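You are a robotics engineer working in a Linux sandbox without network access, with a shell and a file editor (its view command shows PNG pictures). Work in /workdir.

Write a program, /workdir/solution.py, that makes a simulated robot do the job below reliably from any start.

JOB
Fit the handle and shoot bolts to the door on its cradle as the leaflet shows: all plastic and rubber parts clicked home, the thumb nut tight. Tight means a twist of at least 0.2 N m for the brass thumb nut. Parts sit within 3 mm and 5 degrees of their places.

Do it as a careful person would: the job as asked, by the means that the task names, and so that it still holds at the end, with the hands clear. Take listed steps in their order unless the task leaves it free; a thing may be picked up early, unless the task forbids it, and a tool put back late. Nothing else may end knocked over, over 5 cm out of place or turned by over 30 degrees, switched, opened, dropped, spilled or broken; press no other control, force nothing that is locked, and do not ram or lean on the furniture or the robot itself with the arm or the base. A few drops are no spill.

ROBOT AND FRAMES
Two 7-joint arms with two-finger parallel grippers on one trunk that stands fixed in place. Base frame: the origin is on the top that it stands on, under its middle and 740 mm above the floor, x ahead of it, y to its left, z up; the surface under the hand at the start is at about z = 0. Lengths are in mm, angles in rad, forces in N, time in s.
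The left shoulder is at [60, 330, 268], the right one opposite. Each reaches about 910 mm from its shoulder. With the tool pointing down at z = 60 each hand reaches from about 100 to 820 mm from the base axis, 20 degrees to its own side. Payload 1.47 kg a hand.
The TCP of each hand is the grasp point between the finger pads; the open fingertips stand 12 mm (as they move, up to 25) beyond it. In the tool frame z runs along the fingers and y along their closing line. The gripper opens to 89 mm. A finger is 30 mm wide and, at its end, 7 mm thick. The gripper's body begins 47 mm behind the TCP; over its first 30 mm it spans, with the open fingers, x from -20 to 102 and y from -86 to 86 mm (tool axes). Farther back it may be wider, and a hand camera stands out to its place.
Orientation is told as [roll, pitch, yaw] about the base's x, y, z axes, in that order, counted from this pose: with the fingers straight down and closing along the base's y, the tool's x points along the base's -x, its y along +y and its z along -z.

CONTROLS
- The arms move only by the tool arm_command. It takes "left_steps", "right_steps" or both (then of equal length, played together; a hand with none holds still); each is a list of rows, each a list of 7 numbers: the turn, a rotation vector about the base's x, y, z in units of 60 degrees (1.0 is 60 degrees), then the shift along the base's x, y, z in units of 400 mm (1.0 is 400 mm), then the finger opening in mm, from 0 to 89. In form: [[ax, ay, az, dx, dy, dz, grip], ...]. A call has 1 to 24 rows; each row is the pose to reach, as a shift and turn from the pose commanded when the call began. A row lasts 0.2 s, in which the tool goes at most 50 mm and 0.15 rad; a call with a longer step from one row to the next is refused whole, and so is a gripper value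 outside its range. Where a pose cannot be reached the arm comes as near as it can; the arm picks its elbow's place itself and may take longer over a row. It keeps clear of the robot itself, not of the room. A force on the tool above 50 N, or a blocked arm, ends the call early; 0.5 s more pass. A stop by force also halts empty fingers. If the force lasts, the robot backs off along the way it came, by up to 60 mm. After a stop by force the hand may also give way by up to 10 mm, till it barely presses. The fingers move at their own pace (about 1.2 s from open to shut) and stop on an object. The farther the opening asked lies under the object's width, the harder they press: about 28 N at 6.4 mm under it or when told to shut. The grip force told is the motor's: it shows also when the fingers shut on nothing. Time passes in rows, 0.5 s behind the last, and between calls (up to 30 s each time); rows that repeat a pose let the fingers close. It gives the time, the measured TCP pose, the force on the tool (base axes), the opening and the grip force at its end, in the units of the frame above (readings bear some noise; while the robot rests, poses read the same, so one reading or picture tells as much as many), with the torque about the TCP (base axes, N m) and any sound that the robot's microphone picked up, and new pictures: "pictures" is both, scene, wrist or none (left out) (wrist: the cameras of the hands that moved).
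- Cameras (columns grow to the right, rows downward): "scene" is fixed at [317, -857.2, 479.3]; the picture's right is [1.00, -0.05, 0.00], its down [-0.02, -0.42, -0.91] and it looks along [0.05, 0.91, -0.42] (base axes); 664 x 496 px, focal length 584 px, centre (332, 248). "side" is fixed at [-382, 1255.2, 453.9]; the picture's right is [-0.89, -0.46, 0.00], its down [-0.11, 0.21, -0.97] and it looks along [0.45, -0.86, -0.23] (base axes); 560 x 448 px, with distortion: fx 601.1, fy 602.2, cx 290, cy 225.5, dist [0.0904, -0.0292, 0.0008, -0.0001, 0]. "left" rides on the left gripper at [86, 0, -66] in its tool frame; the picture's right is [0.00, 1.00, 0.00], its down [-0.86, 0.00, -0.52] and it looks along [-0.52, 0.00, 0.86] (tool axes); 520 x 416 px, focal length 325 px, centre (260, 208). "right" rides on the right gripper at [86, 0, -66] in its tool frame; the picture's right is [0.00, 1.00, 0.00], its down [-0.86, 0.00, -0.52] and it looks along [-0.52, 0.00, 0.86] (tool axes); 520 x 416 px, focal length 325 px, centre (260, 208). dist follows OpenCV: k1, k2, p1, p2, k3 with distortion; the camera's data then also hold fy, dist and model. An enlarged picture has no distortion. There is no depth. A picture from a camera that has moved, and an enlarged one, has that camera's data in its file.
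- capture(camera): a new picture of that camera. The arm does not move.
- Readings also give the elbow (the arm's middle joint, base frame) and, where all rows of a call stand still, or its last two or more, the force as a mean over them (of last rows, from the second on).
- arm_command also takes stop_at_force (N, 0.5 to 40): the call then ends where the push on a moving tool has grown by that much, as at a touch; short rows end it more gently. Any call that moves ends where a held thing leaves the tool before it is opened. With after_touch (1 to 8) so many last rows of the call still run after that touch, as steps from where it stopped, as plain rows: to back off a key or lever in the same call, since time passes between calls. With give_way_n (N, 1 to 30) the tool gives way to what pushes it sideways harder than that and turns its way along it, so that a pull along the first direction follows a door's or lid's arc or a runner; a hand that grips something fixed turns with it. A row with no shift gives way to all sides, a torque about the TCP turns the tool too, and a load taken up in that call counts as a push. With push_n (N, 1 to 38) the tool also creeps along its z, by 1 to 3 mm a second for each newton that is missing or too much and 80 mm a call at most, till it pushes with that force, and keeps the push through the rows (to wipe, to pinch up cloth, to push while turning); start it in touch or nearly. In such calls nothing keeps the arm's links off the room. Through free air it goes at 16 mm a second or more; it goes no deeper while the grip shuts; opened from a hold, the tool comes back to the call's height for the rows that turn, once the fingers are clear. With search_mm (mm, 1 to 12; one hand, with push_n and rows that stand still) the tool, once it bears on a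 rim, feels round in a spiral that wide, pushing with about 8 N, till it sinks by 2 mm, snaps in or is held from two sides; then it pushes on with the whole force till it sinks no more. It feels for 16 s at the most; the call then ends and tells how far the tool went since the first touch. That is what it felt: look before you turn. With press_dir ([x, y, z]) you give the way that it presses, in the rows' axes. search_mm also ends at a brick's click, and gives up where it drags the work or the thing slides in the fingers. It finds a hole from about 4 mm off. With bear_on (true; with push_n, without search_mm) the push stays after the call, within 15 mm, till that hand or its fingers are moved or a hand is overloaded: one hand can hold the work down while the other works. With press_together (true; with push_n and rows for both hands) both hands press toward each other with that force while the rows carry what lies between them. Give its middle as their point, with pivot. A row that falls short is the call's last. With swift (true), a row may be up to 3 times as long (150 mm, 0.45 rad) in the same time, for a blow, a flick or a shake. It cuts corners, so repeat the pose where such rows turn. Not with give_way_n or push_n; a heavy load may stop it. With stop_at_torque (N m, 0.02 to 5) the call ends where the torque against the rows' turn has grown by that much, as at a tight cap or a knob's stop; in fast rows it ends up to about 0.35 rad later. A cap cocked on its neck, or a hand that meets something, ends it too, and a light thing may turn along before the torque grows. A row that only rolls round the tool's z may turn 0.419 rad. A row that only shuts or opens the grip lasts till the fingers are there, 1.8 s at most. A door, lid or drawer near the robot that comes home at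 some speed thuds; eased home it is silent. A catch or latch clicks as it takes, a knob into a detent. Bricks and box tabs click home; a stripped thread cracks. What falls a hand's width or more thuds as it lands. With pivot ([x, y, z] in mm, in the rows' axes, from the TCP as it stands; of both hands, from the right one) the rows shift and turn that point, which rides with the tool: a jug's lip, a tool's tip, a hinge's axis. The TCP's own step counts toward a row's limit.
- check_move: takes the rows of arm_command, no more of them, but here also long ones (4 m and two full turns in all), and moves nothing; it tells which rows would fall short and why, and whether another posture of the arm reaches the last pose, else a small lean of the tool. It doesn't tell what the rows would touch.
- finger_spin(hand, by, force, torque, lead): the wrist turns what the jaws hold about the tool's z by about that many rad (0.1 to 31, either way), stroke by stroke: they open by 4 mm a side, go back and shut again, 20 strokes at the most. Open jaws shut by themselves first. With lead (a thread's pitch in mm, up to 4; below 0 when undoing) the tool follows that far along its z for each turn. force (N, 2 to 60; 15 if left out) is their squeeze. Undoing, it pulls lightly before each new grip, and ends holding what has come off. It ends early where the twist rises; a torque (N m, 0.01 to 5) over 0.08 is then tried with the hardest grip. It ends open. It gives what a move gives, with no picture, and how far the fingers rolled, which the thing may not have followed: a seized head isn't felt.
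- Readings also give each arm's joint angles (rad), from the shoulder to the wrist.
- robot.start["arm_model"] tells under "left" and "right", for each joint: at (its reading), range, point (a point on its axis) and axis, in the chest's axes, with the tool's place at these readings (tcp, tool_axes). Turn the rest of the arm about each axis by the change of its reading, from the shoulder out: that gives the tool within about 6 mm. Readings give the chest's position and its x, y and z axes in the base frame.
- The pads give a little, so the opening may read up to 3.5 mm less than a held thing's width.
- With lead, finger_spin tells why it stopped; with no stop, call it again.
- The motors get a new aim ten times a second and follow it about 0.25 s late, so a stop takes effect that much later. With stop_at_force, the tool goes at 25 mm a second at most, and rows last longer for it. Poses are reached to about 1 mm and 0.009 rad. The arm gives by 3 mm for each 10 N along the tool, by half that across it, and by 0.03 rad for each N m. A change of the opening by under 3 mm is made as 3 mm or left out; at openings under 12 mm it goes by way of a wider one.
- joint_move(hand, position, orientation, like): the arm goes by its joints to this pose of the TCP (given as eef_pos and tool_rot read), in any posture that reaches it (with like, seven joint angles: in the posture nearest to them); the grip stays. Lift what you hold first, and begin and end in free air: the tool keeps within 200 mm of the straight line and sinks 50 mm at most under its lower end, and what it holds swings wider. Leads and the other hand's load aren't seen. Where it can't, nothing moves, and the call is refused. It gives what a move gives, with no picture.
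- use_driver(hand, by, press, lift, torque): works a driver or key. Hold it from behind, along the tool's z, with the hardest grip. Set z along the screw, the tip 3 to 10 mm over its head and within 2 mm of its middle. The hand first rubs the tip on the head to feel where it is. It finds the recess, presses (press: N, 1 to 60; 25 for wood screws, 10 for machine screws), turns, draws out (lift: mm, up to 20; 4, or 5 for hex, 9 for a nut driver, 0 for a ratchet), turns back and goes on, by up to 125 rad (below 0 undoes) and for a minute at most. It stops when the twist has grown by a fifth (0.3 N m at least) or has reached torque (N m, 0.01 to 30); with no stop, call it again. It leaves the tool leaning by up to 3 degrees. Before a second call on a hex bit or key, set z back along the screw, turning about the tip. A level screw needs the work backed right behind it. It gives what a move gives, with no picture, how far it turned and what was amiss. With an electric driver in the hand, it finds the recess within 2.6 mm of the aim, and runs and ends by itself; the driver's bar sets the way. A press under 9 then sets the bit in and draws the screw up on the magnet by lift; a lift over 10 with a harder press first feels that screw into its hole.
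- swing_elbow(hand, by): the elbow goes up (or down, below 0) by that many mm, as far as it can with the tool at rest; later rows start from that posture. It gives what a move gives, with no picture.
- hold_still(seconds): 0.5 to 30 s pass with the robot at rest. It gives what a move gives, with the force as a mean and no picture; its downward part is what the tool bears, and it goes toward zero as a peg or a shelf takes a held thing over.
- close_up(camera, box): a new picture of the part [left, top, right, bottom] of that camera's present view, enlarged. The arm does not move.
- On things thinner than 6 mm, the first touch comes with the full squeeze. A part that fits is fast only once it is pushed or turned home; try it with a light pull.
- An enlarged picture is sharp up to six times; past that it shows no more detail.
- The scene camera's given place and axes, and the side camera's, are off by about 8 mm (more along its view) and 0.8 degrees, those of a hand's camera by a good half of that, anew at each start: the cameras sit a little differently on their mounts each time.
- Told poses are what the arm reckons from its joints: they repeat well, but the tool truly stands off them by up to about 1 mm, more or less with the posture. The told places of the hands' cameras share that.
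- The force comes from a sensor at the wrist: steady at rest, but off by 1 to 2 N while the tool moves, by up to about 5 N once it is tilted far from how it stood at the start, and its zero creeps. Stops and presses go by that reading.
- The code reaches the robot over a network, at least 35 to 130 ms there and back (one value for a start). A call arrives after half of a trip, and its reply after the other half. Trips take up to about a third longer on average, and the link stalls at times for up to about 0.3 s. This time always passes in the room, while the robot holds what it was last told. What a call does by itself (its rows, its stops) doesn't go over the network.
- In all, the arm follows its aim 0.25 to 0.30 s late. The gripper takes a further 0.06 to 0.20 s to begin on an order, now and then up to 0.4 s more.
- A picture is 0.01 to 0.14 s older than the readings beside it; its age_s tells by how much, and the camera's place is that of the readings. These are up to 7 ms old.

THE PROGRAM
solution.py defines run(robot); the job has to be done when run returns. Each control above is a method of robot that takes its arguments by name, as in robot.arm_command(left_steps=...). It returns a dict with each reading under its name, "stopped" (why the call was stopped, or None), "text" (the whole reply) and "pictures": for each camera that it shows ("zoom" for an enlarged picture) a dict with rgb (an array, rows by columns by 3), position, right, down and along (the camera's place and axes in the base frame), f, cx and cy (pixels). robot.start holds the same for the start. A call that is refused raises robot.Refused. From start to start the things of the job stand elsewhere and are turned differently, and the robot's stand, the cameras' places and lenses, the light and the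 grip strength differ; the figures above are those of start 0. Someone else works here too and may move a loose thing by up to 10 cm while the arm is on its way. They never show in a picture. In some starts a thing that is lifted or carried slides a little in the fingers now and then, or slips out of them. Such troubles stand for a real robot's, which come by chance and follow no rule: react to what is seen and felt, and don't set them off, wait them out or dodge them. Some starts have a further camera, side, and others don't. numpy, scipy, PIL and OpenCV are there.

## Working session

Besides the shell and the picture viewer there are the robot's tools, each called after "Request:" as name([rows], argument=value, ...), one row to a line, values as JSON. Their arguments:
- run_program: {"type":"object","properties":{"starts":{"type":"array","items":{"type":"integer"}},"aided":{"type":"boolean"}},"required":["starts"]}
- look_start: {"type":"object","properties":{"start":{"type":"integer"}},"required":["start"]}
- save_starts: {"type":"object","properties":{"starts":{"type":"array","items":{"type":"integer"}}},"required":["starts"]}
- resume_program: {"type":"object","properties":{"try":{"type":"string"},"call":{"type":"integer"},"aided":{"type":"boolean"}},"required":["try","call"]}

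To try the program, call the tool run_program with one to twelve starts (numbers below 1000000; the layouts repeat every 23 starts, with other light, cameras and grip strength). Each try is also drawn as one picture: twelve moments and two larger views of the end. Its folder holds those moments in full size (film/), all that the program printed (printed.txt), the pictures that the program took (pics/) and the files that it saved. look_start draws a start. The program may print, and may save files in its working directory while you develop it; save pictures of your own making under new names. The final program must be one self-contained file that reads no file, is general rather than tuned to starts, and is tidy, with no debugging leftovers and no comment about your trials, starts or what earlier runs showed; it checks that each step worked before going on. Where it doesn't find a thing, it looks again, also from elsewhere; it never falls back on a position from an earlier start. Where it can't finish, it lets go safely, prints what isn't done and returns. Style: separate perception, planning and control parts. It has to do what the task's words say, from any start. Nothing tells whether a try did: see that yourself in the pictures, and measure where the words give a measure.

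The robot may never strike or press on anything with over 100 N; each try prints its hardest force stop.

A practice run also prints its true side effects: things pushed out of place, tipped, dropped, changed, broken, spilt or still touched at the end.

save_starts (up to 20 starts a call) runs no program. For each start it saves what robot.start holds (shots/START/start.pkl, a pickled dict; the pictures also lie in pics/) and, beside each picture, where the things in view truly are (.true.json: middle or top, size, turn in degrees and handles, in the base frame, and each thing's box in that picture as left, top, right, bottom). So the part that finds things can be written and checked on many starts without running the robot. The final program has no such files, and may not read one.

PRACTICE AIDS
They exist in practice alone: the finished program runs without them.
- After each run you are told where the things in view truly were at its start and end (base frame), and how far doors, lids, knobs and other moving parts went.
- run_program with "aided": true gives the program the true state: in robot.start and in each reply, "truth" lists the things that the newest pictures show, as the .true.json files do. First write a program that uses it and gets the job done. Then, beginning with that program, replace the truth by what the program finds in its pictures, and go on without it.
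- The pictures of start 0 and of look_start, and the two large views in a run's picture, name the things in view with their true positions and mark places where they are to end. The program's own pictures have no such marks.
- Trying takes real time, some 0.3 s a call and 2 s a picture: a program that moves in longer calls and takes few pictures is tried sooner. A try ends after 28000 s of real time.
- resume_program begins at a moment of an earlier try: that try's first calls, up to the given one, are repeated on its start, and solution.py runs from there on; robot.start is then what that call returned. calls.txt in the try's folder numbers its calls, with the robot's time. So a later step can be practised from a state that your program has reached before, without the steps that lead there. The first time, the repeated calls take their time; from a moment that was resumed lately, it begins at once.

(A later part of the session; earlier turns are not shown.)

Request:
run_program(starts=[20,21,22,64,65,69,70,71,72,73,74,75])

```text
start 20: the program crashed; ended at 281 s after 179 calls; force stops 0; side effects: loft bolt0 is still touched; picture: runs/044_start20/film.png
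truly, at the start (base frame, mm): door handle middle [555.0, 456.0, 43.0], turned 71.0 degrees; loft door panel middle [399.0, 107.0, 13.0], turned -90.0 degrees; bolt crank middle [279.0, 448.0, 8.0], turned -89.0 degrees; shoot bolt middle [271.0, 373.0, 19.0], turned -1.0 degrees; shoot bolt middle [270.0, 327.0, 19.0], turned -1.0 degrees; spindle washer middle [360.0, -186.0, 23.0], turned -90.0 degrees; spindle bush middle [187.0, -401.0, 7.0], turned -153.0 degrees; push-on clip middle [18.0, -204.0, 6.0], turned -174.0 degrees; door buffer middle [519.0, -253.0, 8.0], turned -161.0 degrees; push-on clip middle [61.0, -190.0, 6.0], turned -91.0 degrees; door buffer middle [258.0, -341.0, 12.0], turned -109.0 degrees; bolt guide middle [374.0, -111.0, 7.0], turned -110.0 degrees; bolt guide middle [587.0, -194.0, 7.0], turned -36.0 degrees; bolt guide middle [467.0, -212.0, 7.0], turned 77.0 degrees; bolt guide middle [96.0, 98.0, 7.0], turned -28.0 degrees; brass thumb nut middle [110.0, -127.0, 7.0], turned 77.0 degrees
truly, at the end (base frame, mm): door handle middle [210.0, 44.0, 55.0], turned -90.0 degrees; loft door panel middle [228.0, 75.0, 65.0], turned -90.0 degrees; bolt crank middle [210.0, 75.0, 74.0], turned -90.0 degrees; shoot bolt middle [189.0, 170.0, 110.0], turned 91.0 degrees; shoot bolt middle [270.0, 327.0, 19.0], turned -1.0 degrees; spindle washer middle [360.0, -186.0, 23.0], turned -90.0 degrees; spindle bush middle [210.0, 75.0, 60.0], turned 177.0 degrees; push-on clip middle [18.0, -204.0, 6.0], turned -174.0 degrees; door buffer middle [519.0, -253.0, 8.0], turned -161.0 degrees; push-on clip middle [61.0, -190.0, 6.0], turned -91.0 degrees; door buffer middle [258.0, -341.0, 12.0], turned -109.0 degrees; bolt guide middle [374.0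, -111.0, 7.0], turned -110.0 degrees; bolt guide middle [587.0, -194.0, 7.0], turned -36.0 degrees; bolt guide middle [467.0, -212.0, 7.0], turned 77.0 degrees; bolt guide middle [96.0, 98.0, 7.0], turned -28.0 degrees; brass thumb nut middle [110.0, -127.0, 7.0], turned 77.0 degrees
done: look at the bench
done: put the handle into its nest
done: lay the door on the cradle
done: click the bush home
done: put the crank on the spindle
Traceback (most recent call last):
  File "solution.py", line 2736, in run
    undone = Fitter(robot).work()
  File "solution.py", line 2721, in work
    steps[0][1]()
    ~~~~~~~~~~~^^
  File "solution.py", line 2693, in bolts
    self.fit_parts(BOLT, [self.seat(x, y, BOSS_TOP, 4, last(CRANK), yaw=yaw)])
    ~~~~~~~~~~~~~~^^^^^^^^^^^^^^^^^^^^^^^^^^^^^^^^^^^^^^^^^^^^^^^^^^^^^^^^^^^^
  File "solution.py", line 2463, in fit_parts
    filled = self.fit_part(kind, seats, fasten)
  File "solution.py", line 2449, in fit_part
    fast = not self.carry(part, seats) and seat is not None
               ~~~~~~~~~~^^^^^^^^^^^^^
  File "solution.py", line 2316, in carry
    self.place(second, [*seats, *planner.stands(part.kind)])
    ~~~~~~~~~~^^^^^^^^^^^^^^^^^^^^^^^^^^^^^^^^^^^^^^^^^^^^^^
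  File "solution.py", line 2280, in place
    grip, view = self.hover(grip, berths)
                 ~~~~~~~~~~^^^^^^^^^^^^^^
  File "solution.py", line 2225, in hover
    found = pose_in_hand(part.kind, part.pose, hand.pose, view)
  File "solution.py", line 1021, in pose_in_hand
    slid = max((settle(guess, 0.1) for guess in [firm.pose] + search(kind.shape, guesses, view, shifts, 0.7, 5)),
                                                              ~~~~~~^^^^^^^^^^^^^^^^^^^^^^^^^^^^^^^^^^^^^^^^^^^
  File "solution.py", line 762, in search
    scores.append(cv2.remap(field, u / w, v / w, cv2.INTER_NEAREST).reshape(len(batch), -1) @ weights)
                  ~~~~~~~~~^^^^^^^^^^^^^^^^^^^^^^^^^^^^^^^^^^^^^^^^
cv2.error: OpenCV(4.12.0) /io/opencv/modules/imgproc/src/imgwarp.cpp:1703: error: (-215:Assertion failed) !_map1.empty() in function 'remap'

start 21: the program ran to its end; ended at 1012 s after 682 calls; force stops 0; side effects: none; picture: runs/044_start21/film.png
truly, at the start (base frame, mm): door handle middle [600.0, 68.0, 43.0], turned 168.0 degrees; loft door panel middle [445.0, -172.0, 13.0], turned -91.0 degrees; bolt crank middle [144.0, 9.0, 8.0], turned -178.0 degrees; shoot bolt middle [325.0, 111.0, 19.0], turned -6.0 degrees; shoot bolt middle [320.0, 65.0, 19.0], turned -6.0 degrees; spindle washer middle [410.0, -436.0, 23.0], turned -90.0 degrees; spindle bush middle [250.0, -636.0, 7.0], turned 139.0 degrees; push-on clip middle [158.0, -411.0, 6.0], turned 127.0 degrees; door buffer middle [150.0, -575.0, 8.0], turned 138.0 degrees; push-on clip middle [480.0, -392.0, 6.0], turned -174.0 degrees; door buffer middle [199.0, -637.0, 8.0], turned 0.0 degrees; bolt guide middle [505.0, -519.0, 7.0], turned -6.0 degrees; bolt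 guide middle [169.0, -310.0, 7.0], turned -26.0 degrees; bolt guide middle [497.0, -454.0, 7.0], turned 90.0 degrees; bolt guide middle [105.0, -519.0, 7.0], turned -22.0 degrees; brass thumb nut middle [365.0, -644.0, 7.0], turned 154.0 degrees
truly, at the end (base frame, mm): door handle middle [260.0, -206.0, 55.0], turned -90.0 degrees; loft door panel middle [279.0, -174.0, 65.0], turned -90.0 degrees; bolt crank middle [260.0, -174.0, 74.0], turned 90.0 degrees; shoot bolt middle [241.0, -80.0, 72.0], turned 90.0 degrees; shoot bolt middle [280.0, -268.0, 72.0], turned -90.0 degrees; spindle washer middle [409.0, -436.0, 23.0], turned -90.0 degrees; spindle bush middle [260.0, -174.0, 60.0], turned 154.0 degrees; push-on clip middle [240.0, -174.0, 80.0], turned 173.0 degrees; door buffer middle [150.0, -575.0, 8.0], turned 138.0 degrees; push-on clip middle [280.0, -174.0, 80.0], turned -100.0 degrees; door buffer middle [199.0, -637.0, 8.0], turned 0.0 degrees; bolt guide middle [280.0, -244.0, 73.0], turned -90.0 degrees; bolt guide middle [169.0, -310.0, 7.0], turned -26.0 degrees; bolt guide middle [240.0, -34.0, 73.0], turned 90.0 degrees; bolt guide middle [240.0, -104.0, 73.0], turned 90.0 degrees; brass thumb nut middle [365.0, -644.0, 7.0], turned 154.0 degrees
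done: look at the bench
done: put the handle into its nest
done: lay the door on the cradle
done: click the bush home
done: put the crank on the spindle
done: put the shoot bolts on their pins
done: click the clips home
no way was found to take the bolt guide
no way was found to take the bolt guide
no way was found to take the bolt guide
no way was found to take the bolt guide
no way was found to take the bolt guide
no way was found to take the bolt guide
no way was found to take the bolt guide
no way was found to take the bolt guide
no way was found to take the bolt guide
no way was found to take the bolt guide
no way was found to take the bolt guide
no way was found to take the bolt guide
no way was found to take the bolt guide
no way was found to take the bolt guide
no way was found to take the bolt guide
no way was found to take the bolt guide
no bolt guide was found
NOT DONE: click the bolt guides home; put the washer on; tighten the thumb nut; click the buffers home

start 22: the program ran to its end; ended at 1114 s after 629 calls; force stops 0; side effects: none; picture: runs/044_start22/film.png
truly, at the start (base frame, mm): door handle middle [584.0, 332.0, 43.0], turned 97.0 degrees; loft door panel middle [435.0, 48.0, 13.0], turned -90.0 degrees; bolt crank middle [318.0, 400.0, 8.0], turned -61.0 degrees; shoot bolt middle [292.0, 326.0, 19.0], turned 1.0 degrees; shoot bolt middle [293.0, 280.0, 19.0], turned 1.0 degrees; spindle washer middle [410.0, -236.0, 23.0], turned -90.0 degrees; spindle bush middle [515.0, -309.0, 7.0], turned -55.0 degrees; push-on clip middle [216.0, 0.0, 18.0], turned -82.0 degrees; door buffer middle [280.0, -422.0, 8.0], turned 109.0 degrees; push-on clip middle [434.0, -177.0, 6.0], turned 123.0 degrees; door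 buffer middle [212.0, -442.0, 8.0], turned 10.0 degrees; bolt guide middle [512.0, -378.0, 7.0], turned 127.0 degrees; bolt guide middle [168.0, -426.0, 7.0], turned -9.0 degrees; bolt guide middle [153.0, -96.0, 7.0], turned -107.0 degrees; bolt guide middle [501.0, -243.0, 7.0], turned -92.0 degrees; brass thumb nut middle [276.0, -227.0, 21.0], turned -155.0 degrees
truly, at the end (base frame, mm): door handle middle [260.0, -6.0, 55.0], turned -90.0 degrees; loft door panel middle [279.0, 26.0, 65.0], turned -90.0 degrees; bolt crank middle [260.0, 25.0, 74.0], turned -91.0 degrees; shoot bolt middle [240.0, 120.0, 72.0], turned 90.0 degrees; shoot bolt middle [280.0, -69.0, 72.0], turned -90.0 degrees; spindle washer middle [260.0, 25.0, 83.0], turned -45.0 degrees; spindle bush middle [260.0, 26.0, 59.0], turned -80.0 degrees; push-on clip middle [240.0, 26.0, 80.0], turned -111.0 degrees; door buffer middle [321.0, -124.0, 69.0], turned -35.0 degrees; push-on clip middle [280.0, 25.0, 80.0], turned -147.0 degrees; door buffer middle [321.0, 176.0, 69.0], turned -154.0 degrees; bolt guide middle [280.0, -114.0, 73.0], turned -90.0 degrees; bolt guide middle [240.0, 96.0, 73.0], turned -90.0 degrees; bolt guide middle [280.0, -44.0, 73.0], turned -90.0 degrees; bolt guide middle [240.0, 166.0, 73.0], turned 90.0 degrees; brass thumb nut middle [260.0, 26.0, 91.0], turned -125.0 degrees
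done: look at the bench
done: put the handle into its nest
done: lay the door on the cradle
done: click the bush home
done: put the crank on the spindle
the fingers did not shut on the shoot bolt as they should
done: put the shoot bolts on their pins
done: click the clips home
done: click the bolt guides home
done: put the washer on
the thumb nut resists 0.25 N m, 0.4 mm above its seat
done: tighten the thumb nut
done: click the buffers home
All steps are done.

start 64: the program ran to its end; ended at 1123 s after 648 calls; force stops 0; side effects: none; picture: runs/044_start64/film.png
truly, at the start (base frame, mm): door handle middle [483.0, -38.0, 43.0], turned 163.0 degrees; loft door panel middle [454.0, -375.0, 13.0], turned -90.0 degrees; bolt crank middle [462.0, -121.0, 8.0], turned 72.0 degrees; shoot bolt middle [306.0, -67.0, 19.0], turned -14.0 degrees; shoot bolt middle [295.0, -112.0, 19.0], turned -14.0 degrees; spindle washer middle [426.0, -654.0, 23.0], turned -89.0 degrees; spindle bush middle [63.0, -760.0, 7.0], turned -81.0 degrees; push-on clip middle [243.0, -789.0, 20.0], turned 59.0 degrees; door buffer middle [556.0, -717.0, 8.0], turned -86.0 degrees; push-on clip middle [107.0, -585.0, 6.0], turned 127.0 degrees; door buffer middle [246.0, -870.0, 8.0], turned 31.0 degrees; bolt guide middle [158.0, -545.0, 7.0], turned -112.0 degrees; bolt guide middle [456.0, -592.0, 7.0], turned -1.0 degrees; bolt guide middle [126.0, -460.0, 7.0], turned 41.0 degrees; bolt guide middle [47.0, -663.0, 7.0], turned 15.0 degrees; brass thumb nut middle [237.0, -476.0, 19.0], turned 89.0 degrees
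truly, at the end (base frame, mm): door handle middle [260.0, -406.0, 55.0], turned -90.0 degrees; loft door panel middle [279.0, -374.0, 65.0], turned -90.0 degrees; bolt crank middle [260.0, -374.0, 74.0], turned 90.0 degrees; shoot bolt middle [281.0, -469.0, 72.0], turned -90.0 degrees; shoot bolt middle [240.0, -280.0, 72.0], turned 90.0 degrees; spindle washer middle [260.0, -374.0, 83.0], turned -137.0 degrees; spindle bush middle [260.0, -374.0, 59.0], turned -41.0 degrees; push-on clip middle [280.0, -375.0, 80.0], turned 148.0 degrees; door buffer middle [322.0, -524.0, 69.0], turned -114.0 degrees; push-on clip middle [240.0, -374.0, 80.0], turned 126.0 degrees; door buffer middle [321.0, -224.0, 69.0], turned -169.0 degrees; bolt guide middle [281.0, -444.0, 73.0], turned -90.0 degrees; bolt guide middle [281.0, -514.0, 73.0], turned -90.0 degrees; bolt guide middle [240.0, -234.0, 73.0], turned -90.0 degrees; bolt guide middle [240.0, -304.0, 73.0], turned -90.0 degrees; brass thumb nut middle [260.0, -375.0, 91.0], turned 121.0 degrees
done: look at the bench
done: put the handle into its nest
done: lay the door on the cradle
done: click the bush home
done: put the crank on the spindle
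done: put the shoot bolts on their pins
done: click the clips home
the bolt guide is not where it was seen
done: click the bolt guides home
done: put the washer on
the thumb nut resists 0.27 N m, 0.2 mm above its seat
done: tighten the thumb nut
done: click the buffers home
All steps are done.

start 65: the program ran to its end; ended at 1165 s after 624 calls; force stops 0; side effects: none; picture: runs/044_start65/film.png
truly, at the start (base frame, mm): door handle middle [568.0, 458.0, 43.0], turned -180.0 degrees; loft door panel middle [439.0, 151.0, 13.0], turned -88.0 degrees; bolt crank middle [206.0, 462.0, 8.0], turned 8.0 degrees; shoot bolt middle [398.0, 447.0, 19.0], turned -7.0 degrees; shoot bolt middle [393.0, 401.0, 19.0], turned -7.0 degrees; spindle washer middle [453.0, -151.0, 23.0], turned -89.0 degrees; spindle bush middle [416.0, -95.0, 7.0], turned -88.0 degrees; push-on clip middle [302.0, 13.0, 18.0], turned -8.0 degrees; door buffer middle [150.0, -117.0, 8.0], turned 161.0 degrees; push-on clip middle [419.0, -332.0, 6.0], turned -83.0 degrees; door buffer middle [495.0, -69.0, 8.0], turned 89.0 degrees; bolt guide middle [164.0, 125.0, 7.0], turned 158.0 degrees; bolt guide middle [531.0, -256.0, 7.0], turned 160.0 degrees; bolt guide middle [90.0, 87.0, 7.0], turned 31.0 degrees; bolt guide middle [46.0, -92.0, 7.0], turned 162.0 degrees; brass thumb nut middle [308.0, -326.0, 7.0], turned 170.0 degrees
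truly, at the end (base frame, mm): door handle middle [260.0, 94.0, 55.0], turned -90.0 degrees; loft door panel middle [279.0, 126.0, 65.0], turned -90.0 degrees; bolt crank middle [260.0, 126.0, 74.0], turned -90.0 degrees; shoot bolt middle [240.0, 220.0, 72.0], turned 90.0 degrees; shoot bolt middle [280.0, 31.0, 72.0], turned -90.0 degrees; spindle washer middle [260.0, 125.0, 83.0], turned -15.0 degrees; spindle bush middle [260.0, 126.0, 59.0], turned -43.0 degrees; push-on clip middle [240.0, 126.0, 80.0], turned -78.0 degrees; door buffer middle [321.0, 276.0, 69.0], turned -151.0 degrees; push-on clip middle [280.0, 125.0, 80.0], turned -55.0 degrees; door buffer middle [321.0, -24.0, 69.0], turned 19.0 degrees; bolt guide middle [280.0, 56.0, 73.0], turned -89.0 degrees; bolt guide middle [240.0, 266.0, 73.0], turned -90.0 degrees; bolt guide middle [240.0, 196.0, 73.0], turned 90.0 degrees; bolt guide middle [280.0, -14.0, 73.0], turned -90.0 degrees; brass thumb nut middle [260.0, 125.0, 91.0], turned 91.0 degrees
done: look at the bench
done: put the handle into its nest
done: lay the door on the cradle
done: click the bush home
done: put the crank on the spindle
done: put the shoot bolts on their pins
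done: click the clips home
done: click the bolt guides home
done: put the washer on
the thumb nut resists 0.27 N m, -0.2 mm above its seat
done: tighten the thumb nut
done: click the buffers home
All steps are done.

start 69: the program ran to its end; ended at 1247 s after 704 calls; force stops 0; side effects: none; picture: runs/044_start69/film.png
truly, at the start (base frame, mm): door handle middle [325.0, 511.0, 43.0], turned 21.0 degrees; loft door panel middle [448.0, 110.0, 13.0], turned -90.0 degrees; bolt crank middle [226.0, 416.0, 8.0], turned -103.0 degrees; shoot bolt middle [394.0, 435.0, 19.0], turned 0.0 degrees; shoot bolt middle [394.0, 389.0, 19.0], turned 0.0 degrees; spindle washer middle [394.0, -122.0, 23.0], turned -90.0 degrees; spindle bush middle [458.0, -162.0, 7.0], turned 166.0 degrees; push-on clip middle [297.0, -106.0, 20.0], turned 164.0 degrees; door buffer middle [116.0, 16.0, 8.0], turned 140.0 degrees; push-on clip middle [294.0, -357.0, 6.0], turned -27.0 degrees; door buffer middle [616.0, -235.0, 8.0], turned 57.0 degrees; bolt guide middle [224.0, -319.0, 7.0], turned -156.0 degrees; bolt guide middle [81.0, -98.0, 7.0], turned -98.0 degrees; bolt guide middle [424.0, -320.0, 7.0], turned -133.0 degrees; bolt guide middle [382.0, -269.0, 7.0], turned -118.0 degrees; brass thumb nut middle [457.0, -234.0, 7.0], turned 94.0 degrees
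truly, at the end (base frame, mm): door handle middle [260.0, 93.0, 55.0], turned -91.0 degrees; loft door panel middle [279.0, 125.0, 65.0], turned -90.0 degrees; bolt crank middle [260.0, 125.0, 74.0], turned -89.0 degrees; shoot bolt middle [241.0, 219.0, 72.0], turned 90.0 degrees; shoot bolt middle [281.0, 31.0, 72.0], turned -90.0 degrees; spindle washer middle [260.0, 125.0, 83.0], turned -17.0 degrees; spindle bush middle [260.0, 125.0, 60.0], turned 148.0 degrees; push-on clip middle [280.0, 125.0, 80.0], turned -122.0 degrees; door buffer middle [321.0, -25.0, 69.0], turned 2.0 degrees; push-on clip middle [240.0, 125.0, 80.0], turned 5.0 degrees; door buffer middle [322.0, 275.0, 69.0], turned -141.0 degrees; bolt guide middle [280.0, -15.0, 73.0], turned 90.0 degrees; bolt guide middle [241.0, 265.0, 73.0], turned 90.0 degrees; bolt guide middle [240.0, 195.0, 73.0], turned -91.0 degrees; bolt guide middle [280.0, 55.0, 73.0], turned 90.0 degrees; brass thumb nut middle [260.0, 125.0, 91.0], turned 121.0 degrees
done: look at the bench
the left arm was stopped: stopped (left hand): the held thing left the tool; the commanded pose is now the measured one
done: put the handle into its nest
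done: lay the door on the cradle
done: click the bush home
done: put the crank on the spindle
done: put the shoot bolts on their pins
done: click the clips home
the fingers don't hold the bolt guide as they should
done: click the bolt guides home
done: put the washer on
the thumb nut resists 0.33 N m, -0.2 mm above its seat
done: tighten the thumb nut
done: click the buffers home
All steps are done.

start 70: the program ran to its end; ended at 1128 s after 652 calls; force stops 0; side effects: none; picture: runs/044_start70/film.png
truly, at the start (base frame, mm): door handle middle [381.0, 114.0, 43.0], turned 117.0 degrees; loft door panel middle [445.0, -166.0, 13.0], turned -89.0 degrees; bolt crank middle [297.0, 222.0, 8.0], turned -99.0 degrees; shoot bolt middle [187.0, 131.0, 19.0], turned 20.0 degrees; shoot bolt middle [203.0, 88.0, 19.0], turned 20.0 degrees; spindle washer middle [410.0, -436.0, 23.0], turned -90.0 degrees; spindle bush middle [177.0, -627.0, 7.0], turned 162.0 degrees; push-on clip middle [502.0, -420.0, 6.0], turned 119.0 degrees; door buffer middle [104.0, -541.0, 8.0], turned 37.0 degrees; push-on clip middle [470.0, -384.0, 6.0], turned 123.0 degrees; door buffer middle [160.0, -541.0, 8.0], turned -117.0 degrees; bolt guide middle [143.0, -156.0, 7.0], turned 171.0 degrees; bolt guide middle [339.0, -395.0, 7.0], turned 78.0 degrees; bolt guide middle [168.0, -372.0, 7.0], turned -162.0 degrees; bolt guide middle [463.0, -571.0, 7.0], turned -167.0 degrees; brass thumb nut middle [529.0, -506.0, 7.0], turned 156.0 degrees
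truly, at the end (base frame, mm): door handle middle [260.0, -206.0, 55.0], turned -90.0 degrees; loft door panel middle [279.0, -174.0, 65.0], turned -90.0 degrees; bolt crank middle [260.0, -174.0, 74.0], turned -90.0 degrees; shoot bolt middle [240.0, -79.0, 72.0], turned 90.0 degrees; shoot bolt middle [280.0, -269.0, 72.0], turned -90.0 degrees; spindle washer middle [260.0, -174.0, 83.0], turned 14.0 degrees; spindle bush middle [260.0, -174.0, 59.0], turned -168.0 degrees; push-on clip middle [240.0, -174.0, 80.0], turned 153.0 degrees; door buffer middle [321.0, -324.0, 69.0], turned 81.0 degrees; push-on clip middle [280.0, -174.0, 80.0], turned -168.0 degrees; door buffer middle [321.0, -24.0, 69.0], turned 175.0 degrees; bolt guide middle [240.0, -104.0, 73.0], turned -90.0 degrees; bolt guide middle [280.0, -244.0, 73.0], turned 90.0 degrees; bolt guide middle [240.0, -34.0, 73.0], turned 90.0 degrees; bolt guide middle [280.0, -314.0, 73.0], turned 90.0 degrees; brass thumb nut middle [260.0, -175.0, 91.0], turned -116.0 degrees
done: look at the bench
done: put the handle into its nest
done: lay the door on the cradle
done: click the bush home
done: put the crank on the spindle
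done: put the shoot bolts on their pins
the clip is not where it was seen
done: click the clips home
done: click the bolt guides home
done: put the washer on
the thumb nut resists 0.29 N m, -0.6 mm above its seat
done: tighten the thumb nut
done: click the buffers home
All steps are done.

start 71: the program ran to its end; ended at 1155 s after 657 calls; force stops 0; side effects: none; picture: runs/044_start71/film.png
truly, at the start (base frame, mm): door handle middle [543.0, 363.0, 43.0], turned -163.0 degrees; loft door panel middle [444.0, 34.0, 13.0], turned -91.0 degrees; bolt crank middle [129.0, 45.0, 8.0], turned -171.0 degrees; shoot bolt middle [283.0, 308.0, 19.0], turned -1.0 degrees; shoot bolt middle [282.0, 262.0, 19.0], turned -1.0 degrees; spindle washer middle [432.0, -238.0, 23.0], turned -93.0 degrees; spindle bush middle [508.0, -320.0, 7.0], turned -103.0 degrees; push-on clip middle [172.0, -275.0, 6.0], turned -169.0 degrees; door buffer middle [577.0, -259.0, 8.0], turned 154.0 degrees; push-on clip middle [325.0, -457.0, 6.0], turned -101.0 degrees; door buffer middle [154.0, -100.0, 8.0], turned -167.0 degrees; bolt guide middle [101.0, -63.0, 7.0], turned 167.0 degrees; bolt guide middle [426.0, -459.0, 7.0], turned 70.0 degrees; bolt guide middle [104.0, -144.0, 7.0], turned 97.0 degrees; bolt guide middle [179.0, -5.0, 7.0], turned -12.0 degrees; brass thumb nut middle [502.0, -259.0, 7.0], turned 110.0 degrees
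truly, at the end (base frame, mm): door handle middle [260.0, -6.0, 55.0], turned -90.0 degrees; loft door panel middle [279.0, 25.0, 65.0], turned -90.0 degrees; bolt crank middle [260.0, 25.0, 74.0], turned -90.0 degrees; shoot bolt middle [240.0, 120.0, 72.0], turned 90.0 degrees; shoot bolt middle [280.0, -69.0, 72.0], turned -90.0 degrees; spindle washer middle [260.0, 25.0, 83.0], turned -94.0 degrees; spindle bush middle [260.0, 25.0, 59.0], turned -149.0 degrees; push-on clip middle [280.0, 25.0, 80.0], turned 174.0 degrees; door buffer middle [321.0, 175.0, 69.0], turned -176.0 degrees; push-on clip middle [240.0, 25.0, 80.0], turned 35.0 degrees; door buffer middle [321.0, -125.0, 69.0], turned 32.0 degrees; bolt guide middle [280.0, -45.0, 73.0], turned 91.0 degrees; bolt guide middle [240.0, 95.0, 73.0], turned -90.0 degrees; bolt guide middle [240.0, 165.0, 73.0], turned -90.0 degrees; bolt guide middle [280.0, -115.0, 73.0], turned 90.0 degrees; brass thumb nut middle [260.0, 25.0, 91.0], turned -179.0 degrees
done: look at the bench
done: put the handle into its nest
done: lay the door on the cradle
done: click the bush home
done: put the crank on the spindle
done: put the shoot bolts on their pins
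done: click the clips home
done: click the bolt guides home
done: put the washer on
the thumb nut resists 0.26 N m, -0.1 mm above its seat
done: tighten the thumb nut
done: click the buffers home
All steps are done.

start 72: the program ran to its end; ended at 1105 s after 633 calls; force stops 0; side effects: none; picture: runs/044_start72/film.png
truly, at the start (base frame, mm): door handle middle [541.0, 484.0, 43.0], turned -56.0 degrees; loft door panel middle [445.0, 77.0, 13.0], turned -92.0 degrees; bolt crank middle [557.0, 379.0, 8.0], turned 17.0 degrees; shoot bolt middle [253.0, 424.0, 19.0], turned -8.0 degrees; shoot bolt middle [246.0, 378.0, 19.0], turned -8.0 degrees; spindle washer middle [432.0, -169.0, 23.0], turned -90.0 degrees; spindle bush middle [275.0, -384.0, 7.0], turned 129.0 degrees; push-on clip middle [289.0, -271.0, 20.0], turned -27.0 degrees; door buffer middle [411.0, -363.0, 8.0], turned 159.0 degrees; push-on clip middle [175.0, -301.0, 6.0], turned -57.0 degrees; door buffer middle [257.0, -334.0, 8.0], turned 80.0 degrees; bolt guide middle [557.0, -189.0, 7.0], turned 117.0 degrees; bolt guide middle [131.0, 121.0, 7.0], turned -99.0 degrees; bolt guide middle [112.0, -7.0, 7.0], turned -156.0 degrees; bolt guide middle [573.0, -238.0, 7.0], turned 92.0 degrees; brass thumb nut middle [140.0, -107.0, 7.0], turned 164.0 degrees
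truly, at the end (base frame, mm): door handle middle [260.0, 44.0, 55.0], turned -90.0 degrees; loft door panel middle [278.0, 76.0, 65.0], turned -90.0 degrees; bolt crank middle [260.0, 76.0, 74.0], turned -90.0 degrees; shoot bolt middle [280.0, -19.0, 72.0], turned -90.0 degrees; shoot bolt middle [240.0, 170.0, 72.0], turned 90.0 degrees; spindle washer middle [260.0, 76.0, 83.0], turned -91.0 degrees; spindle bush middle [260.0, 76.0, 59.0], turned 131.0 degrees; push-on clip middle [280.0, 76.0, 80.0], turned 47.0 degrees; door buffer middle [321.0, -74.0, 69.0], turned 5.0 degrees; push-on clip middle [240.0, 76.0, 80.0], turned -86.0 degrees; door buffer middle [320.0, 226.0, 69.0], turned -166.0 degrees; bolt guide middle [280.0, 6.0, 73.0], turned 90.0 degrees; bolt guide middle [239.0, 216.0, 73.0], turned 89.0 degrees; bolt guide middle [280.0, -64.0, 73.0], turned -90.0 degrees; bolt guide middle [239.0, 146.0, 73.0], turned 90.0 degrees; brass thumb nut middle [260.0, 75.0, 91.0], turned 148.0 degrees
done: look at the bench
done: put the handle into its nest
done: lay the door on the cradle
done: click the bush home
done: put the crank on the spindle
done: put the shoot bolts on their pins
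done: click the clips home
done: click the bolt guides home
done: put the washer on
the thumb nut resists 0.28 N m, 1.0 mm above its seat
done: tighten the thumb nut
done: click the buffers home
All steps are done.

start 73: the program ran to its end; ended at 1215 s after 734 calls; force stops 0; side effects: none; picture: runs/044_start73/film.png
truly, at the start (base frame, mm): door handle middle [465.0, -91.0, 43.0], turned -101.0 degrees; loft door panel middle [446.0, -357.0, 13.0], turned -89.0 degrees; bolt crank middle [132.0, -224.0, 8.0], turned -165.0 degrees; shoot bolt middle [310.0, -28.0, 19.0], turned 6.0 degrees; shoot bolt middle [315.0, -74.0, 19.0], turned 6.0 degrees; spindle washer middle [410.0, -636.0, 23.0], turned -90.0 degrees; spindle bush middle [525.0, -764.0, 7.0], turned -118.0 degrees; push-on clip middle [162.0, -697.0, 6.0], turned 87.0 degrees; door buffer middle [100.0, -764.0, 8.0], turned 108.0 degrees; push-on clip middle [483.0, -602.0, 6.0], turned -141.0 degrees; door buffer middle [357.0, -589.0, 8.0], turned -173.0 degrees; bolt guide middle [333.0, -826.0, 7.0], turned -52.0 degrees; bolt guide middle [414.0, -596.0, 7.0], turned 65.0 degrees; bolt guide middle [79.0, -598.0, 7.0], turned -136.0 degrees; bolt guide middle [20.0, -491.0, 7.0], turned -101.0 degrees; brass thumb nut middle [291.0, -521.0, 19.0], turned 144.0 degrees
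truly, at the end (base frame, mm): door handle middle [260.0, -406.0, 55.0], turned -90.0 degrees; loft door panel middle [279.0, -375.0, 65.0], turned -90.0 degrees; bolt crank middle [261.0, -375.0, 74.0], turned 90.0 degrees; shoot bolt middle [241.0, -280.0, 72.0], turned 90.0 degrees; shoot bolt middle [281.0, -469.0, 72.0], turned -90.0 degrees; spindle washer middle [261.0, -374.0, 83.0], turned -90.0 degrees; spindle bush middle [261.0, -375.0, 59.0], turned -148.0 degrees; push-on clip middle [281.0, -375.0, 80.0], turned -153.0 degrees; door buffer middle [322.0, -525.0, 69.0], turned -146.0 degrees; push-on clip middle [241.0, -374.0, 80.0], turned 159.0 degrees; door buffer middle [322.0, -225.0, 69.0], turned -173.0 degrees; bolt guide middle [241.0, -305.0, 73.0], turned -90.0 degrees; bolt guide middle [241.0, -235.0, 73.0], turned -90.0 degrees; bolt guide middle [281.0, -445.0, 73.0], turned -90.0 degrees; bolt guide middle [281.0, -515.0, 73.0], turned -90.0 degrees; brass thumb nut middle [260.0, -375.0, 91.0], turned -178.0 degrees
done: look at the bench
done: put the handle into its nest
the door slipped or met something on its way
done: lay the door on the cradle
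done: click the bush home
done: put the crank on the spindle
done: put the shoot bolts on their pins
done: click the clips home
done: click the bolt guides home
done: put the washer on
the thumb nut resists 0.27 N m, 0.1 mm above its seat
done: tighten the thumb nut
done: click the buffers home
All steps are done.

start 74: the program ran to its end; ended at 1241 s after 738 calls; force stops 0; side effects: none; picture: runs/044_start74/film.png
truly, at the start (base frame, mm): door handle middle [468.0, -45.0, 43.0], turned 94.0 degrees; loft door panel middle [454.0, -348.0, 13.0], turned -92.0 degrees; bolt crank middle [68.0, -101.0, 8.0], turned 112.0 degrees; shoot bolt middle [267.0, -66.0, 19.0], turned -1.0 degrees; shoot bolt middle [266.0, -112.0, 19.0], turned -1.0 degrees; spindle washer middle [410.0, -636.0, 23.0], turned -90.0 degrees; spindle bush middle [135.0, -667.0, 7.0], turned -103.0 degrees; push-on clip middle [430.0, -807.0, 6.0], turned 95.0 degrees; door buffer middle [166.0, -535.0, 8.0], turned 46.0 degrees; push-on clip middle [451.0, -566.0, 6.0], turned -116.0 degrees; door buffer middle [531.0, -685.0, 8.0], turned 160.0 degrees; bolt guide middle [59.0, -490.0, 7.0], turned -139.0 degrees; bolt guide middle [48.0, -600.0, 7.0], turned -142.0 degrees; bolt guide middle [120.0, -468.0, 7.0], turned -7.0 degrees; bolt guide middle [35.0, -691.0, 7.0], turned -4.0 degrees; brass thumb nut middle [315.0, -475.0, 19.0], turned -119.0 degrees
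truly, at the end (base frame, mm): door handle middle [260.0, -406.0, 55.0], turned -90.0 degrees; loft door panel middle [279.0, -375.0, 65.0], turned -90.0 degrees; bolt crank middle [260.0, -375.0, 74.0], turned 90.0 degrees; shoot bolt middle [280.0, -469.0, 72.0], turned -90.0 degrees; shoot bolt middle [240.0, -280.0, 72.0], turned 90.0 degrees; spindle washer middle [260.0, -375.0, 83.0], turned -45.0 degrees; spindle bush middle [260.0, -375.0, 59.0], turned 61.0 degrees; push-on clip middle [240.0, -375.0, 80.0], turned 80.0 degrees; door buffer middle [321.0, -224.0, 69.0], turned -101.0 degrees; push-on clip middle [280.0, -374.0, 80.0], turned -40.0 degrees; door buffer middle [321.0, -524.0, 69.0], turned -148.0 degrees; bolt guide middle [240.0, -235.0, 73.0], turned -90.0 degrees; bolt guide middle [280.0, -445.0, 73.0], turned -90.0 degrees; bolt guide middle [240.0, -305.0, 73.0], turned -90.0 degrees; bolt guide middle [280.0, -515.0, 73.0], turned -89.0 degrees; brass thumb nut middle [260.0, -375.0, 91.0], turned -86.0 degrees
done: look at the bench
done: put the handle into its nest
done: lay the door on the cradle
done: click the bush home
done: put the crank on the spindle
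done: put the shoot bolts on their pins
done: click the clips home
done: click the bolt guides home
done: put the washer on
the thumb nut resists 0.32 N m, -0.2 mm above its seat
done: tighten the thumb nut
done: click the buffers home
All steps are done.

start 75: the program ran to its end; ended at 1271 s after 699 calls; force stops 0; side effects: none; picture: runs/044_start75/film.png
truly, at the start (base frame, mm): door handle middle [486.0, 272.0, 43.0], turned 116.0 degrees; loft door panel middle [449.0, 23.0, 13.0], turned -89.0 degrees; bolt crank middle [124.0, 235.0, 8.0], turned 40.0 degrees; shoot bolt middle [315.0, 317.0, 19.0], turned -4.0 degrees; shoot bolt middle [311.0, 271.0, 19.0], turned -4.0 degrees; spindle washer middle [393.0, -234.0, 23.0], turned -91.0 degrees; spindle bush middle [176.0, 51.0, 7.0], turned -125.0 degrees; push-on clip middle [237.0, 50.0, 18.0], turned -94.0 degrees; door buffer middle [491.0, -195.0, 8.0], turned -67.0 degrees; push-on clip middle [582.0, -336.0, 6.0], turned 1.0 degrees; door buffer middle [117.0, -173.0, 8.0], turned 110.0 degrees; bolt guide middle [363.0, -456.0, 7.0], turned 118.0 degrees; bolt guide middle [514.0, -341.0, 7.0], turned 56.0 degrees; bolt guide middle [175.0, -91.0, 10.0], turned 163.0 degrees; bolt guide middle [224.0, -452.0, 7.0], turned -160.0 degrees; brass thumb nut middle [279.0, -233.0, 21.0], turned 134.0 degrees
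truly, at the end (base frame, mm): door handle middle [260.0, -6.0, 55.0], turned -90.0 degrees; loft door panel middle [279.0, 25.0, 65.0], turned -90.0 degrees; bolt crank middle [260.0, 25.0, 74.0], turned 90.0 degrees; shoot bolt middle [240.0, 120.0, 72.0], turned 90.0 degrees; shoot bolt middle [280.0, -69.0, 72.0], turned -90.0 degrees; spindle washer middle [260.0, 26.0, 83.0], turned -47.0 degrees; spindle bush middle [260.0, 25.0, 59.0], turned 145.0 degrees; push-on clip middle [240.0, 26.0, 80.0], turned -89.0 degrees; door buffer middle [321.0, 175.0, 69.0], turned -148.0 degrees; push-on clip middle [280.0, 25.0, 80.0], turned 15.0 degrees; door buffer middle [321.0, -125.0, 69.0], turned -33.0 degrees; bolt guide middle [240.0, 95.0, 73.0], turned -90.0 degrees; bolt guide middle [280.0, -45.0, 73.0], turned 90.0 degrees; bolt guide middle [280.0, -115.0, 73.0], turned -89.0 degrees; bolt guide middle [240.0, 165.0, 73.0], turned -90.0 degrees; brass thumb nut middle [260.0, 25.0, 91.0], turned 175.0 degrees
done: look at the bench
done: put the handle into its nest
done: lay the door on the cradle
done: click the bush home
done: put the crank on the spindle
the fingers did not shut on the shoot bolt as they should
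done: put the shoot bolts on their pins
done: click the clips home
done: click the bolt guides home
done: put the washer on
the thumb nut resists 0.27 N m, -0.3 mm above its seat
done: tighten the thumb nut
done: click the buffers home
All steps are done.
```

View /workdir/runs/044_start20/film.png

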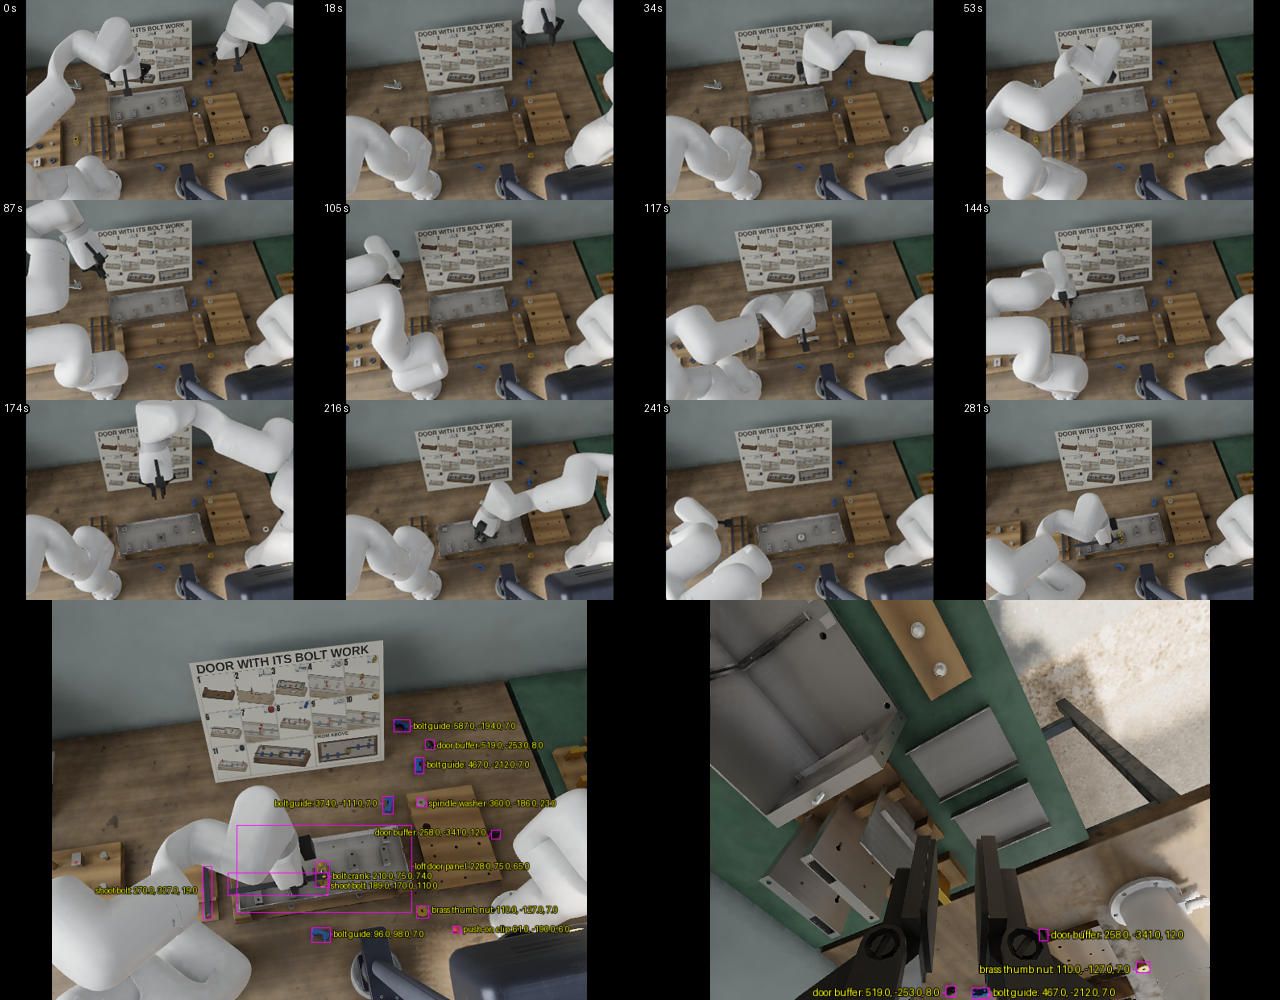

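View /workdir/runs/044_start21/film.png

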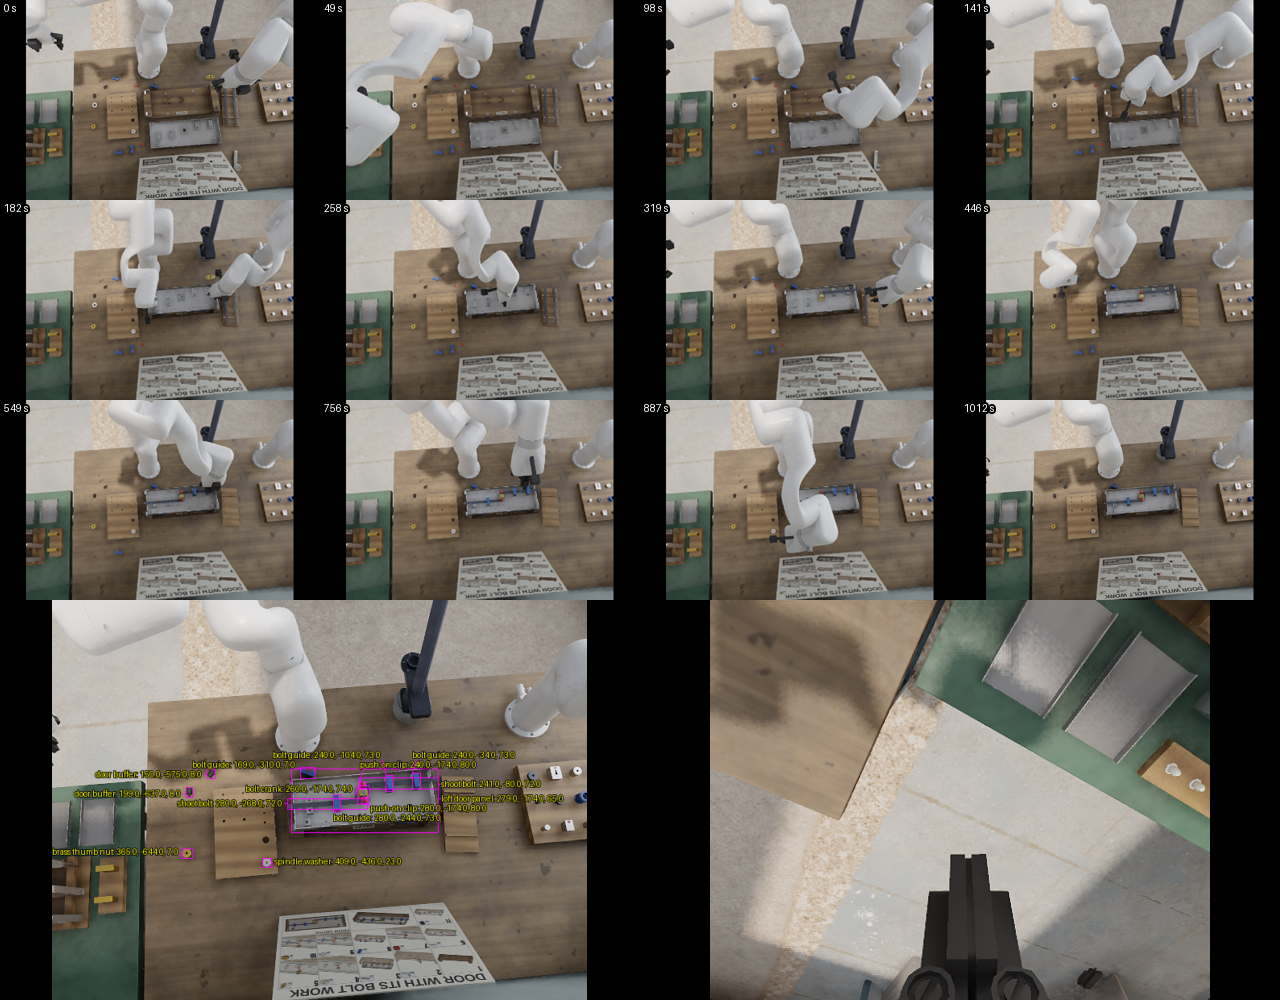

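```bash
cd /workdir; tail -22 runs/044_start20/calls.txt | cut -c1-260; ls runs/044_start20/pics | tail -6; cat dev/trace.py dev/record.py dev/rp.py
```

```text
158 252.4 s joint_move
159 253.1 s arm_command
160 253.2 s close_up
161 254.1 s arm_command
162 255.1 s arm_command
163 257.8 s arm_command
164 258.9 s arm_command
165 259.9 s arm_command
166 260.0 s close_up
167 261.9 s joint_move
168 263.6 s joint_move
169 263.6 s close_up
170 268.4 s joint_move
171 269.8 s arm_command
172 269.9 s close_up
173 273.1 s arm_command
174 274.5 s arm_command
175 275.6 s arm_command
176 276.6 s arm_command
177 279.9 s joint_move
178 280.6 s arm_command
179 280.7 s close_up
197_zoom.json
197_zoom.png
201_zoom.json
201_zoom.png
208_zoom.json
208_zoom.png
VERBOSE=True
def _fmt(v):
    if isinstance(v,Fit): return 'Fit(%s s%.2f n%d)'%(_fmt(v.pose),v.score,v.seen)
    if isinstance(v,Grip): return 'Grip(%s %s w%.0f/%.0f room%.1f hold%s -> %s)'%(v.hand.name[0],_fmt(v.tool),v.width,v.opening,v.room,apply(inverse(v.part)@v.tool,fingertip(v.width)*Z).round(1).tolist(),_fmt(v.part))
    if isinstance(v,np.ndarray) and v.shape==(4,4): return '[%.1f %.1f %.1f y%.1f t%.1f]'%(*v[:3,3],np.degrees(yaw_of(v)),np.degrees(angle(v[:3,2],Z)))
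    if isinstance(v,np.ndarray): return str(v.round(1).tolist())
    if isinstance(v,Thing): return '%s@%s'%(v.kind.name if v.kind else 'thing',_fmt(v.pose))
    if isinstance(v,(Kind,Hand)): return v.name
    if isinstance(v,float): return '%.2f'%v
    if isinstance(v,Berth): return 'B'+_fmt(v.pose)
    if isinstance(v,(tuple,list)): return '('+' '.join(_fmt(x) for x in v[:4])+')'
    if isinstance(v,(View,Solids,Shape,Planner,dict)): return '.'
    return str(v)
_depth=[0]; _pics=[0]
def _draw(view,shape,T,others,tag):
    im=np.clip(view.rgb,0,255).astype(np.uint8).copy()
    P,t=edges_in_sight(shape,T,view,others)
    for u in view.project(P): cv2.circle(im,tuple(int(v) for v in u*16),10,(0,255,0),-1,cv2.LINE_AA,4)
    _pics[0]+=1; name='f%03d_%s'%(_pics[0],tag); cv2.imwrite(name+'.jpg',im[...,::-1]); return name
def _wrapf(name,getargs):
    f=globals()[name]
    def g(*a,**k):
        _depth[0]+=1
        try: r=f(*a,**k)
        finally: _depth[0]-=1
        if _depth[0]==0 or name=='fit' and _depth[0]==100:
            shape,T,views,others=getargs(*a,**k); tag=''
            if isinstance(r,Fit):
                tag=' '.join(_draw(v,shape,r.pose,others,name) for v in views[:2])
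                kinds=[q for q in KINDS if q.shape is shape]
                if kinds: tag+=' share '+_fmt([outline_share(kinds[0],r.pose,v,others) for v in views[:2]])+' misfit %.1f'%kinds[0].misfit(r.pose,T)
            print('  >',name,_fmt(T),'=',_fmt(r),tag)
        return r
    globals()[name]=g
_wrapf('fit',lambda shape,T,views,slack,reaches=None,others=None,frame=None:(shape,T,views,others))
_wrapf('best_fit',lambda shape,poses,views,slack,reaches,others=None:(shape,poses[0] if poses else np.eye(4),views,others))
_wrapf('pose_from_one',lambda kind,hint,view,others:(kind.shape,hint,[view],others))
_wrapf('pose_from_two',lambda kind,hints,views,others:(kind.shape,hints[0],views,others))
_wrapf('pose_in_hand',lambda kind,T,tool,view:(kind.shape,T,[view],None))
_wrapf('find_door',lambda view,c,a,b:(DOOR,at(*c),[view],None))
def _wrapm(cls,name,quiet=False,after=None):
    f=getattr(cls,name)
    def g(self,*a,**k):
        t=_tm.process_time()
        if not quiet: print('==',name,*map(_fmt,a))
        _depth[0]+=quiet
        try: r=f(self,*a,**k)
        finally: _depth[0]-=quiet
        if r is not None and not quiet or name in('journey','placement','touch','shove'): print('  <',name,_fmt(r),'%.1fs'%(_tm.process_time()-t))
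        if after: after(self,_tm.process_time()-t)
        return r
    setattr(cls,name,g)
def _show(b,t): print('  scan %.1fs:'%t,'; '.join('%s%s %.2f %s t%.0f'%('' if p in b.loose() else '?',p.kind.name,p.score,p.middle.round().astype(int).tolist(),np.degrees(angle(p.pose[:3,2],Z))) for p in b.things if p.kind and p.loose))
_wrapm(Bench,'scan',True,_show)
for _n in('journey','placement','touch','shove'): _wrapm(Planner,_n,True)
for _n in('calibrate','inspect','pick','place','recover','make_room','shove','lower'): _wrapm(Worker,_n)
for _n in('fit_parts','seat_under','press','tighten','try_twist','carry_door','clear_cradle'): _wrapm(Fitter,_n)
_mc=mount_correction
def mount_correction(s):
    r=_mc(s); print('  mount',np.degrees(turn_vector(r[0][:3,:3])),r[0][:3,3],_fmt(r[1]),'spread %.2f'%r[2]); return r
_sas=seat_as_seen
def seat_as_seen(seat,*a):
    _depth[0]+=1
    try: r=_sas(seat,*a)
    finally: _depth[0]-=1
    fit(a[0].shape,shifted(a[0].pose,(r-seat)[:3,3]),a[1],(0.002,0.002,0.02,.3,.3,0.3),(1,.4),a[2]); print('  seat shift',(r-seat)[:3,3]); return r
import pickle as _pk, time as _tm, traceback as _tb
def _j(v): return ','.join(map(str,v))
class _Rec:
    def __init__(s,r):
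        s.r=r; s.Refused=r.Refused; s.start=dict(r.start); s.n=0; s.f=open('log.pkl','wb'); s.t0=_tm.time(); s.now=s.start.get('time',0)
        s.put(('start',None,s.start))
    def put(s,e):
        n,kw,r=e
        if isinstance(r,dict):
            r=dict(r); r['pictures']={k:dict(p,rgb=cv2.imencode('.png',p['rgb'],[cv2.IMWRITE_PNG_COMPRESSION,1])[1]) for k,p in (r.get('pictures') or {}).items()}
        _pk.dump((n,kw,r),s.f); s.f.flush()
    def __getattr__(s,name):
        def call(**kw):
            s.n+=1
            try: r=getattr(s.r,name)(**kw)
            except s.r.Refused as ex:
                s.put((name,kw,str(ex))); print('#%d'%s.n,name,'REFUSED',ex); raise
            s.put((name,kw,dict(r))); s.now=r.get('time',s.now)
            if VERBOSE and name not in('close_up','capture','check_move'):
                hs=[h for h in('left','right') if kw.get('hand')==h or h+'_steps' in kw]
                extra={k:v for k,v in r.items() if not k.startswith(('left_','right_','chest')) and 'allow a turn' not in k and not k.startswith('stopped') and k not in('text','pictures','time','stopped','truth')}
                print('#%d t%.1f'%(s.n,r['time']),name[:5],{k:v for k,v in kw.items() if not k.endswith('_steps') and k not in('like','position','orientation','hand')} or '',*['%s %s %s F%s g%.1f/%.0f'%(h[0],_j(r[h+'_eef_pos']),_j(r[h+'_tool_rot']),_j(r[h+'_force']),r[h+'_finger_gap'],r[h+'_gripper_force']) for h in hs],(r['stopped'] or '').replace('stopped in row','STOP').replace('the force on the tool changed by as much as was asked','F').split('; the commanded')[0][:150],extra or '')
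            return r
        return call
VERBOSE=globals().get('VERBOSE',True)
_run=run
def run(robot):
    global REC
    np.set_printoptions(precision=2,suppress=True,linewidth=200)
    REC=r=_Rec(robot)
    import contextlib
    with open('out.txt','w',buffering=1) as f, contextlib.redirect_stdout(f):
        try: _run(r); err=''
        except Exception: err=_tb.format_exc(); print(err)
    print(err[-900:])
    print('END calls',r.n,'sim',r.now,'real %.0f'%(_tm.time()-r.t0),'cpu %.0f'%_tm.process_time())
"""replay of a run with its own solution.py; load(run,start) -> (namespace, go)"""
import glob,io,contextlib,sys
import lib
def load(run,start):
    d=glob.glob('/workdir/runs/%03d_start%s'%(run,start))[0]
    text=open(d+'/solution.py').read(); text=text[:text.index('\nVERBOSE=True')]
    ns={'__name__':'replayed'}; exec(compile(text,'old','exec'),ns)
    rp=lib.Replay(lib.readlog(run,start)); ns['RP']=rp
    def go():
        try: ns['run'](rp)
        except rp.End as e: print('END',e)
    return ns,go
```

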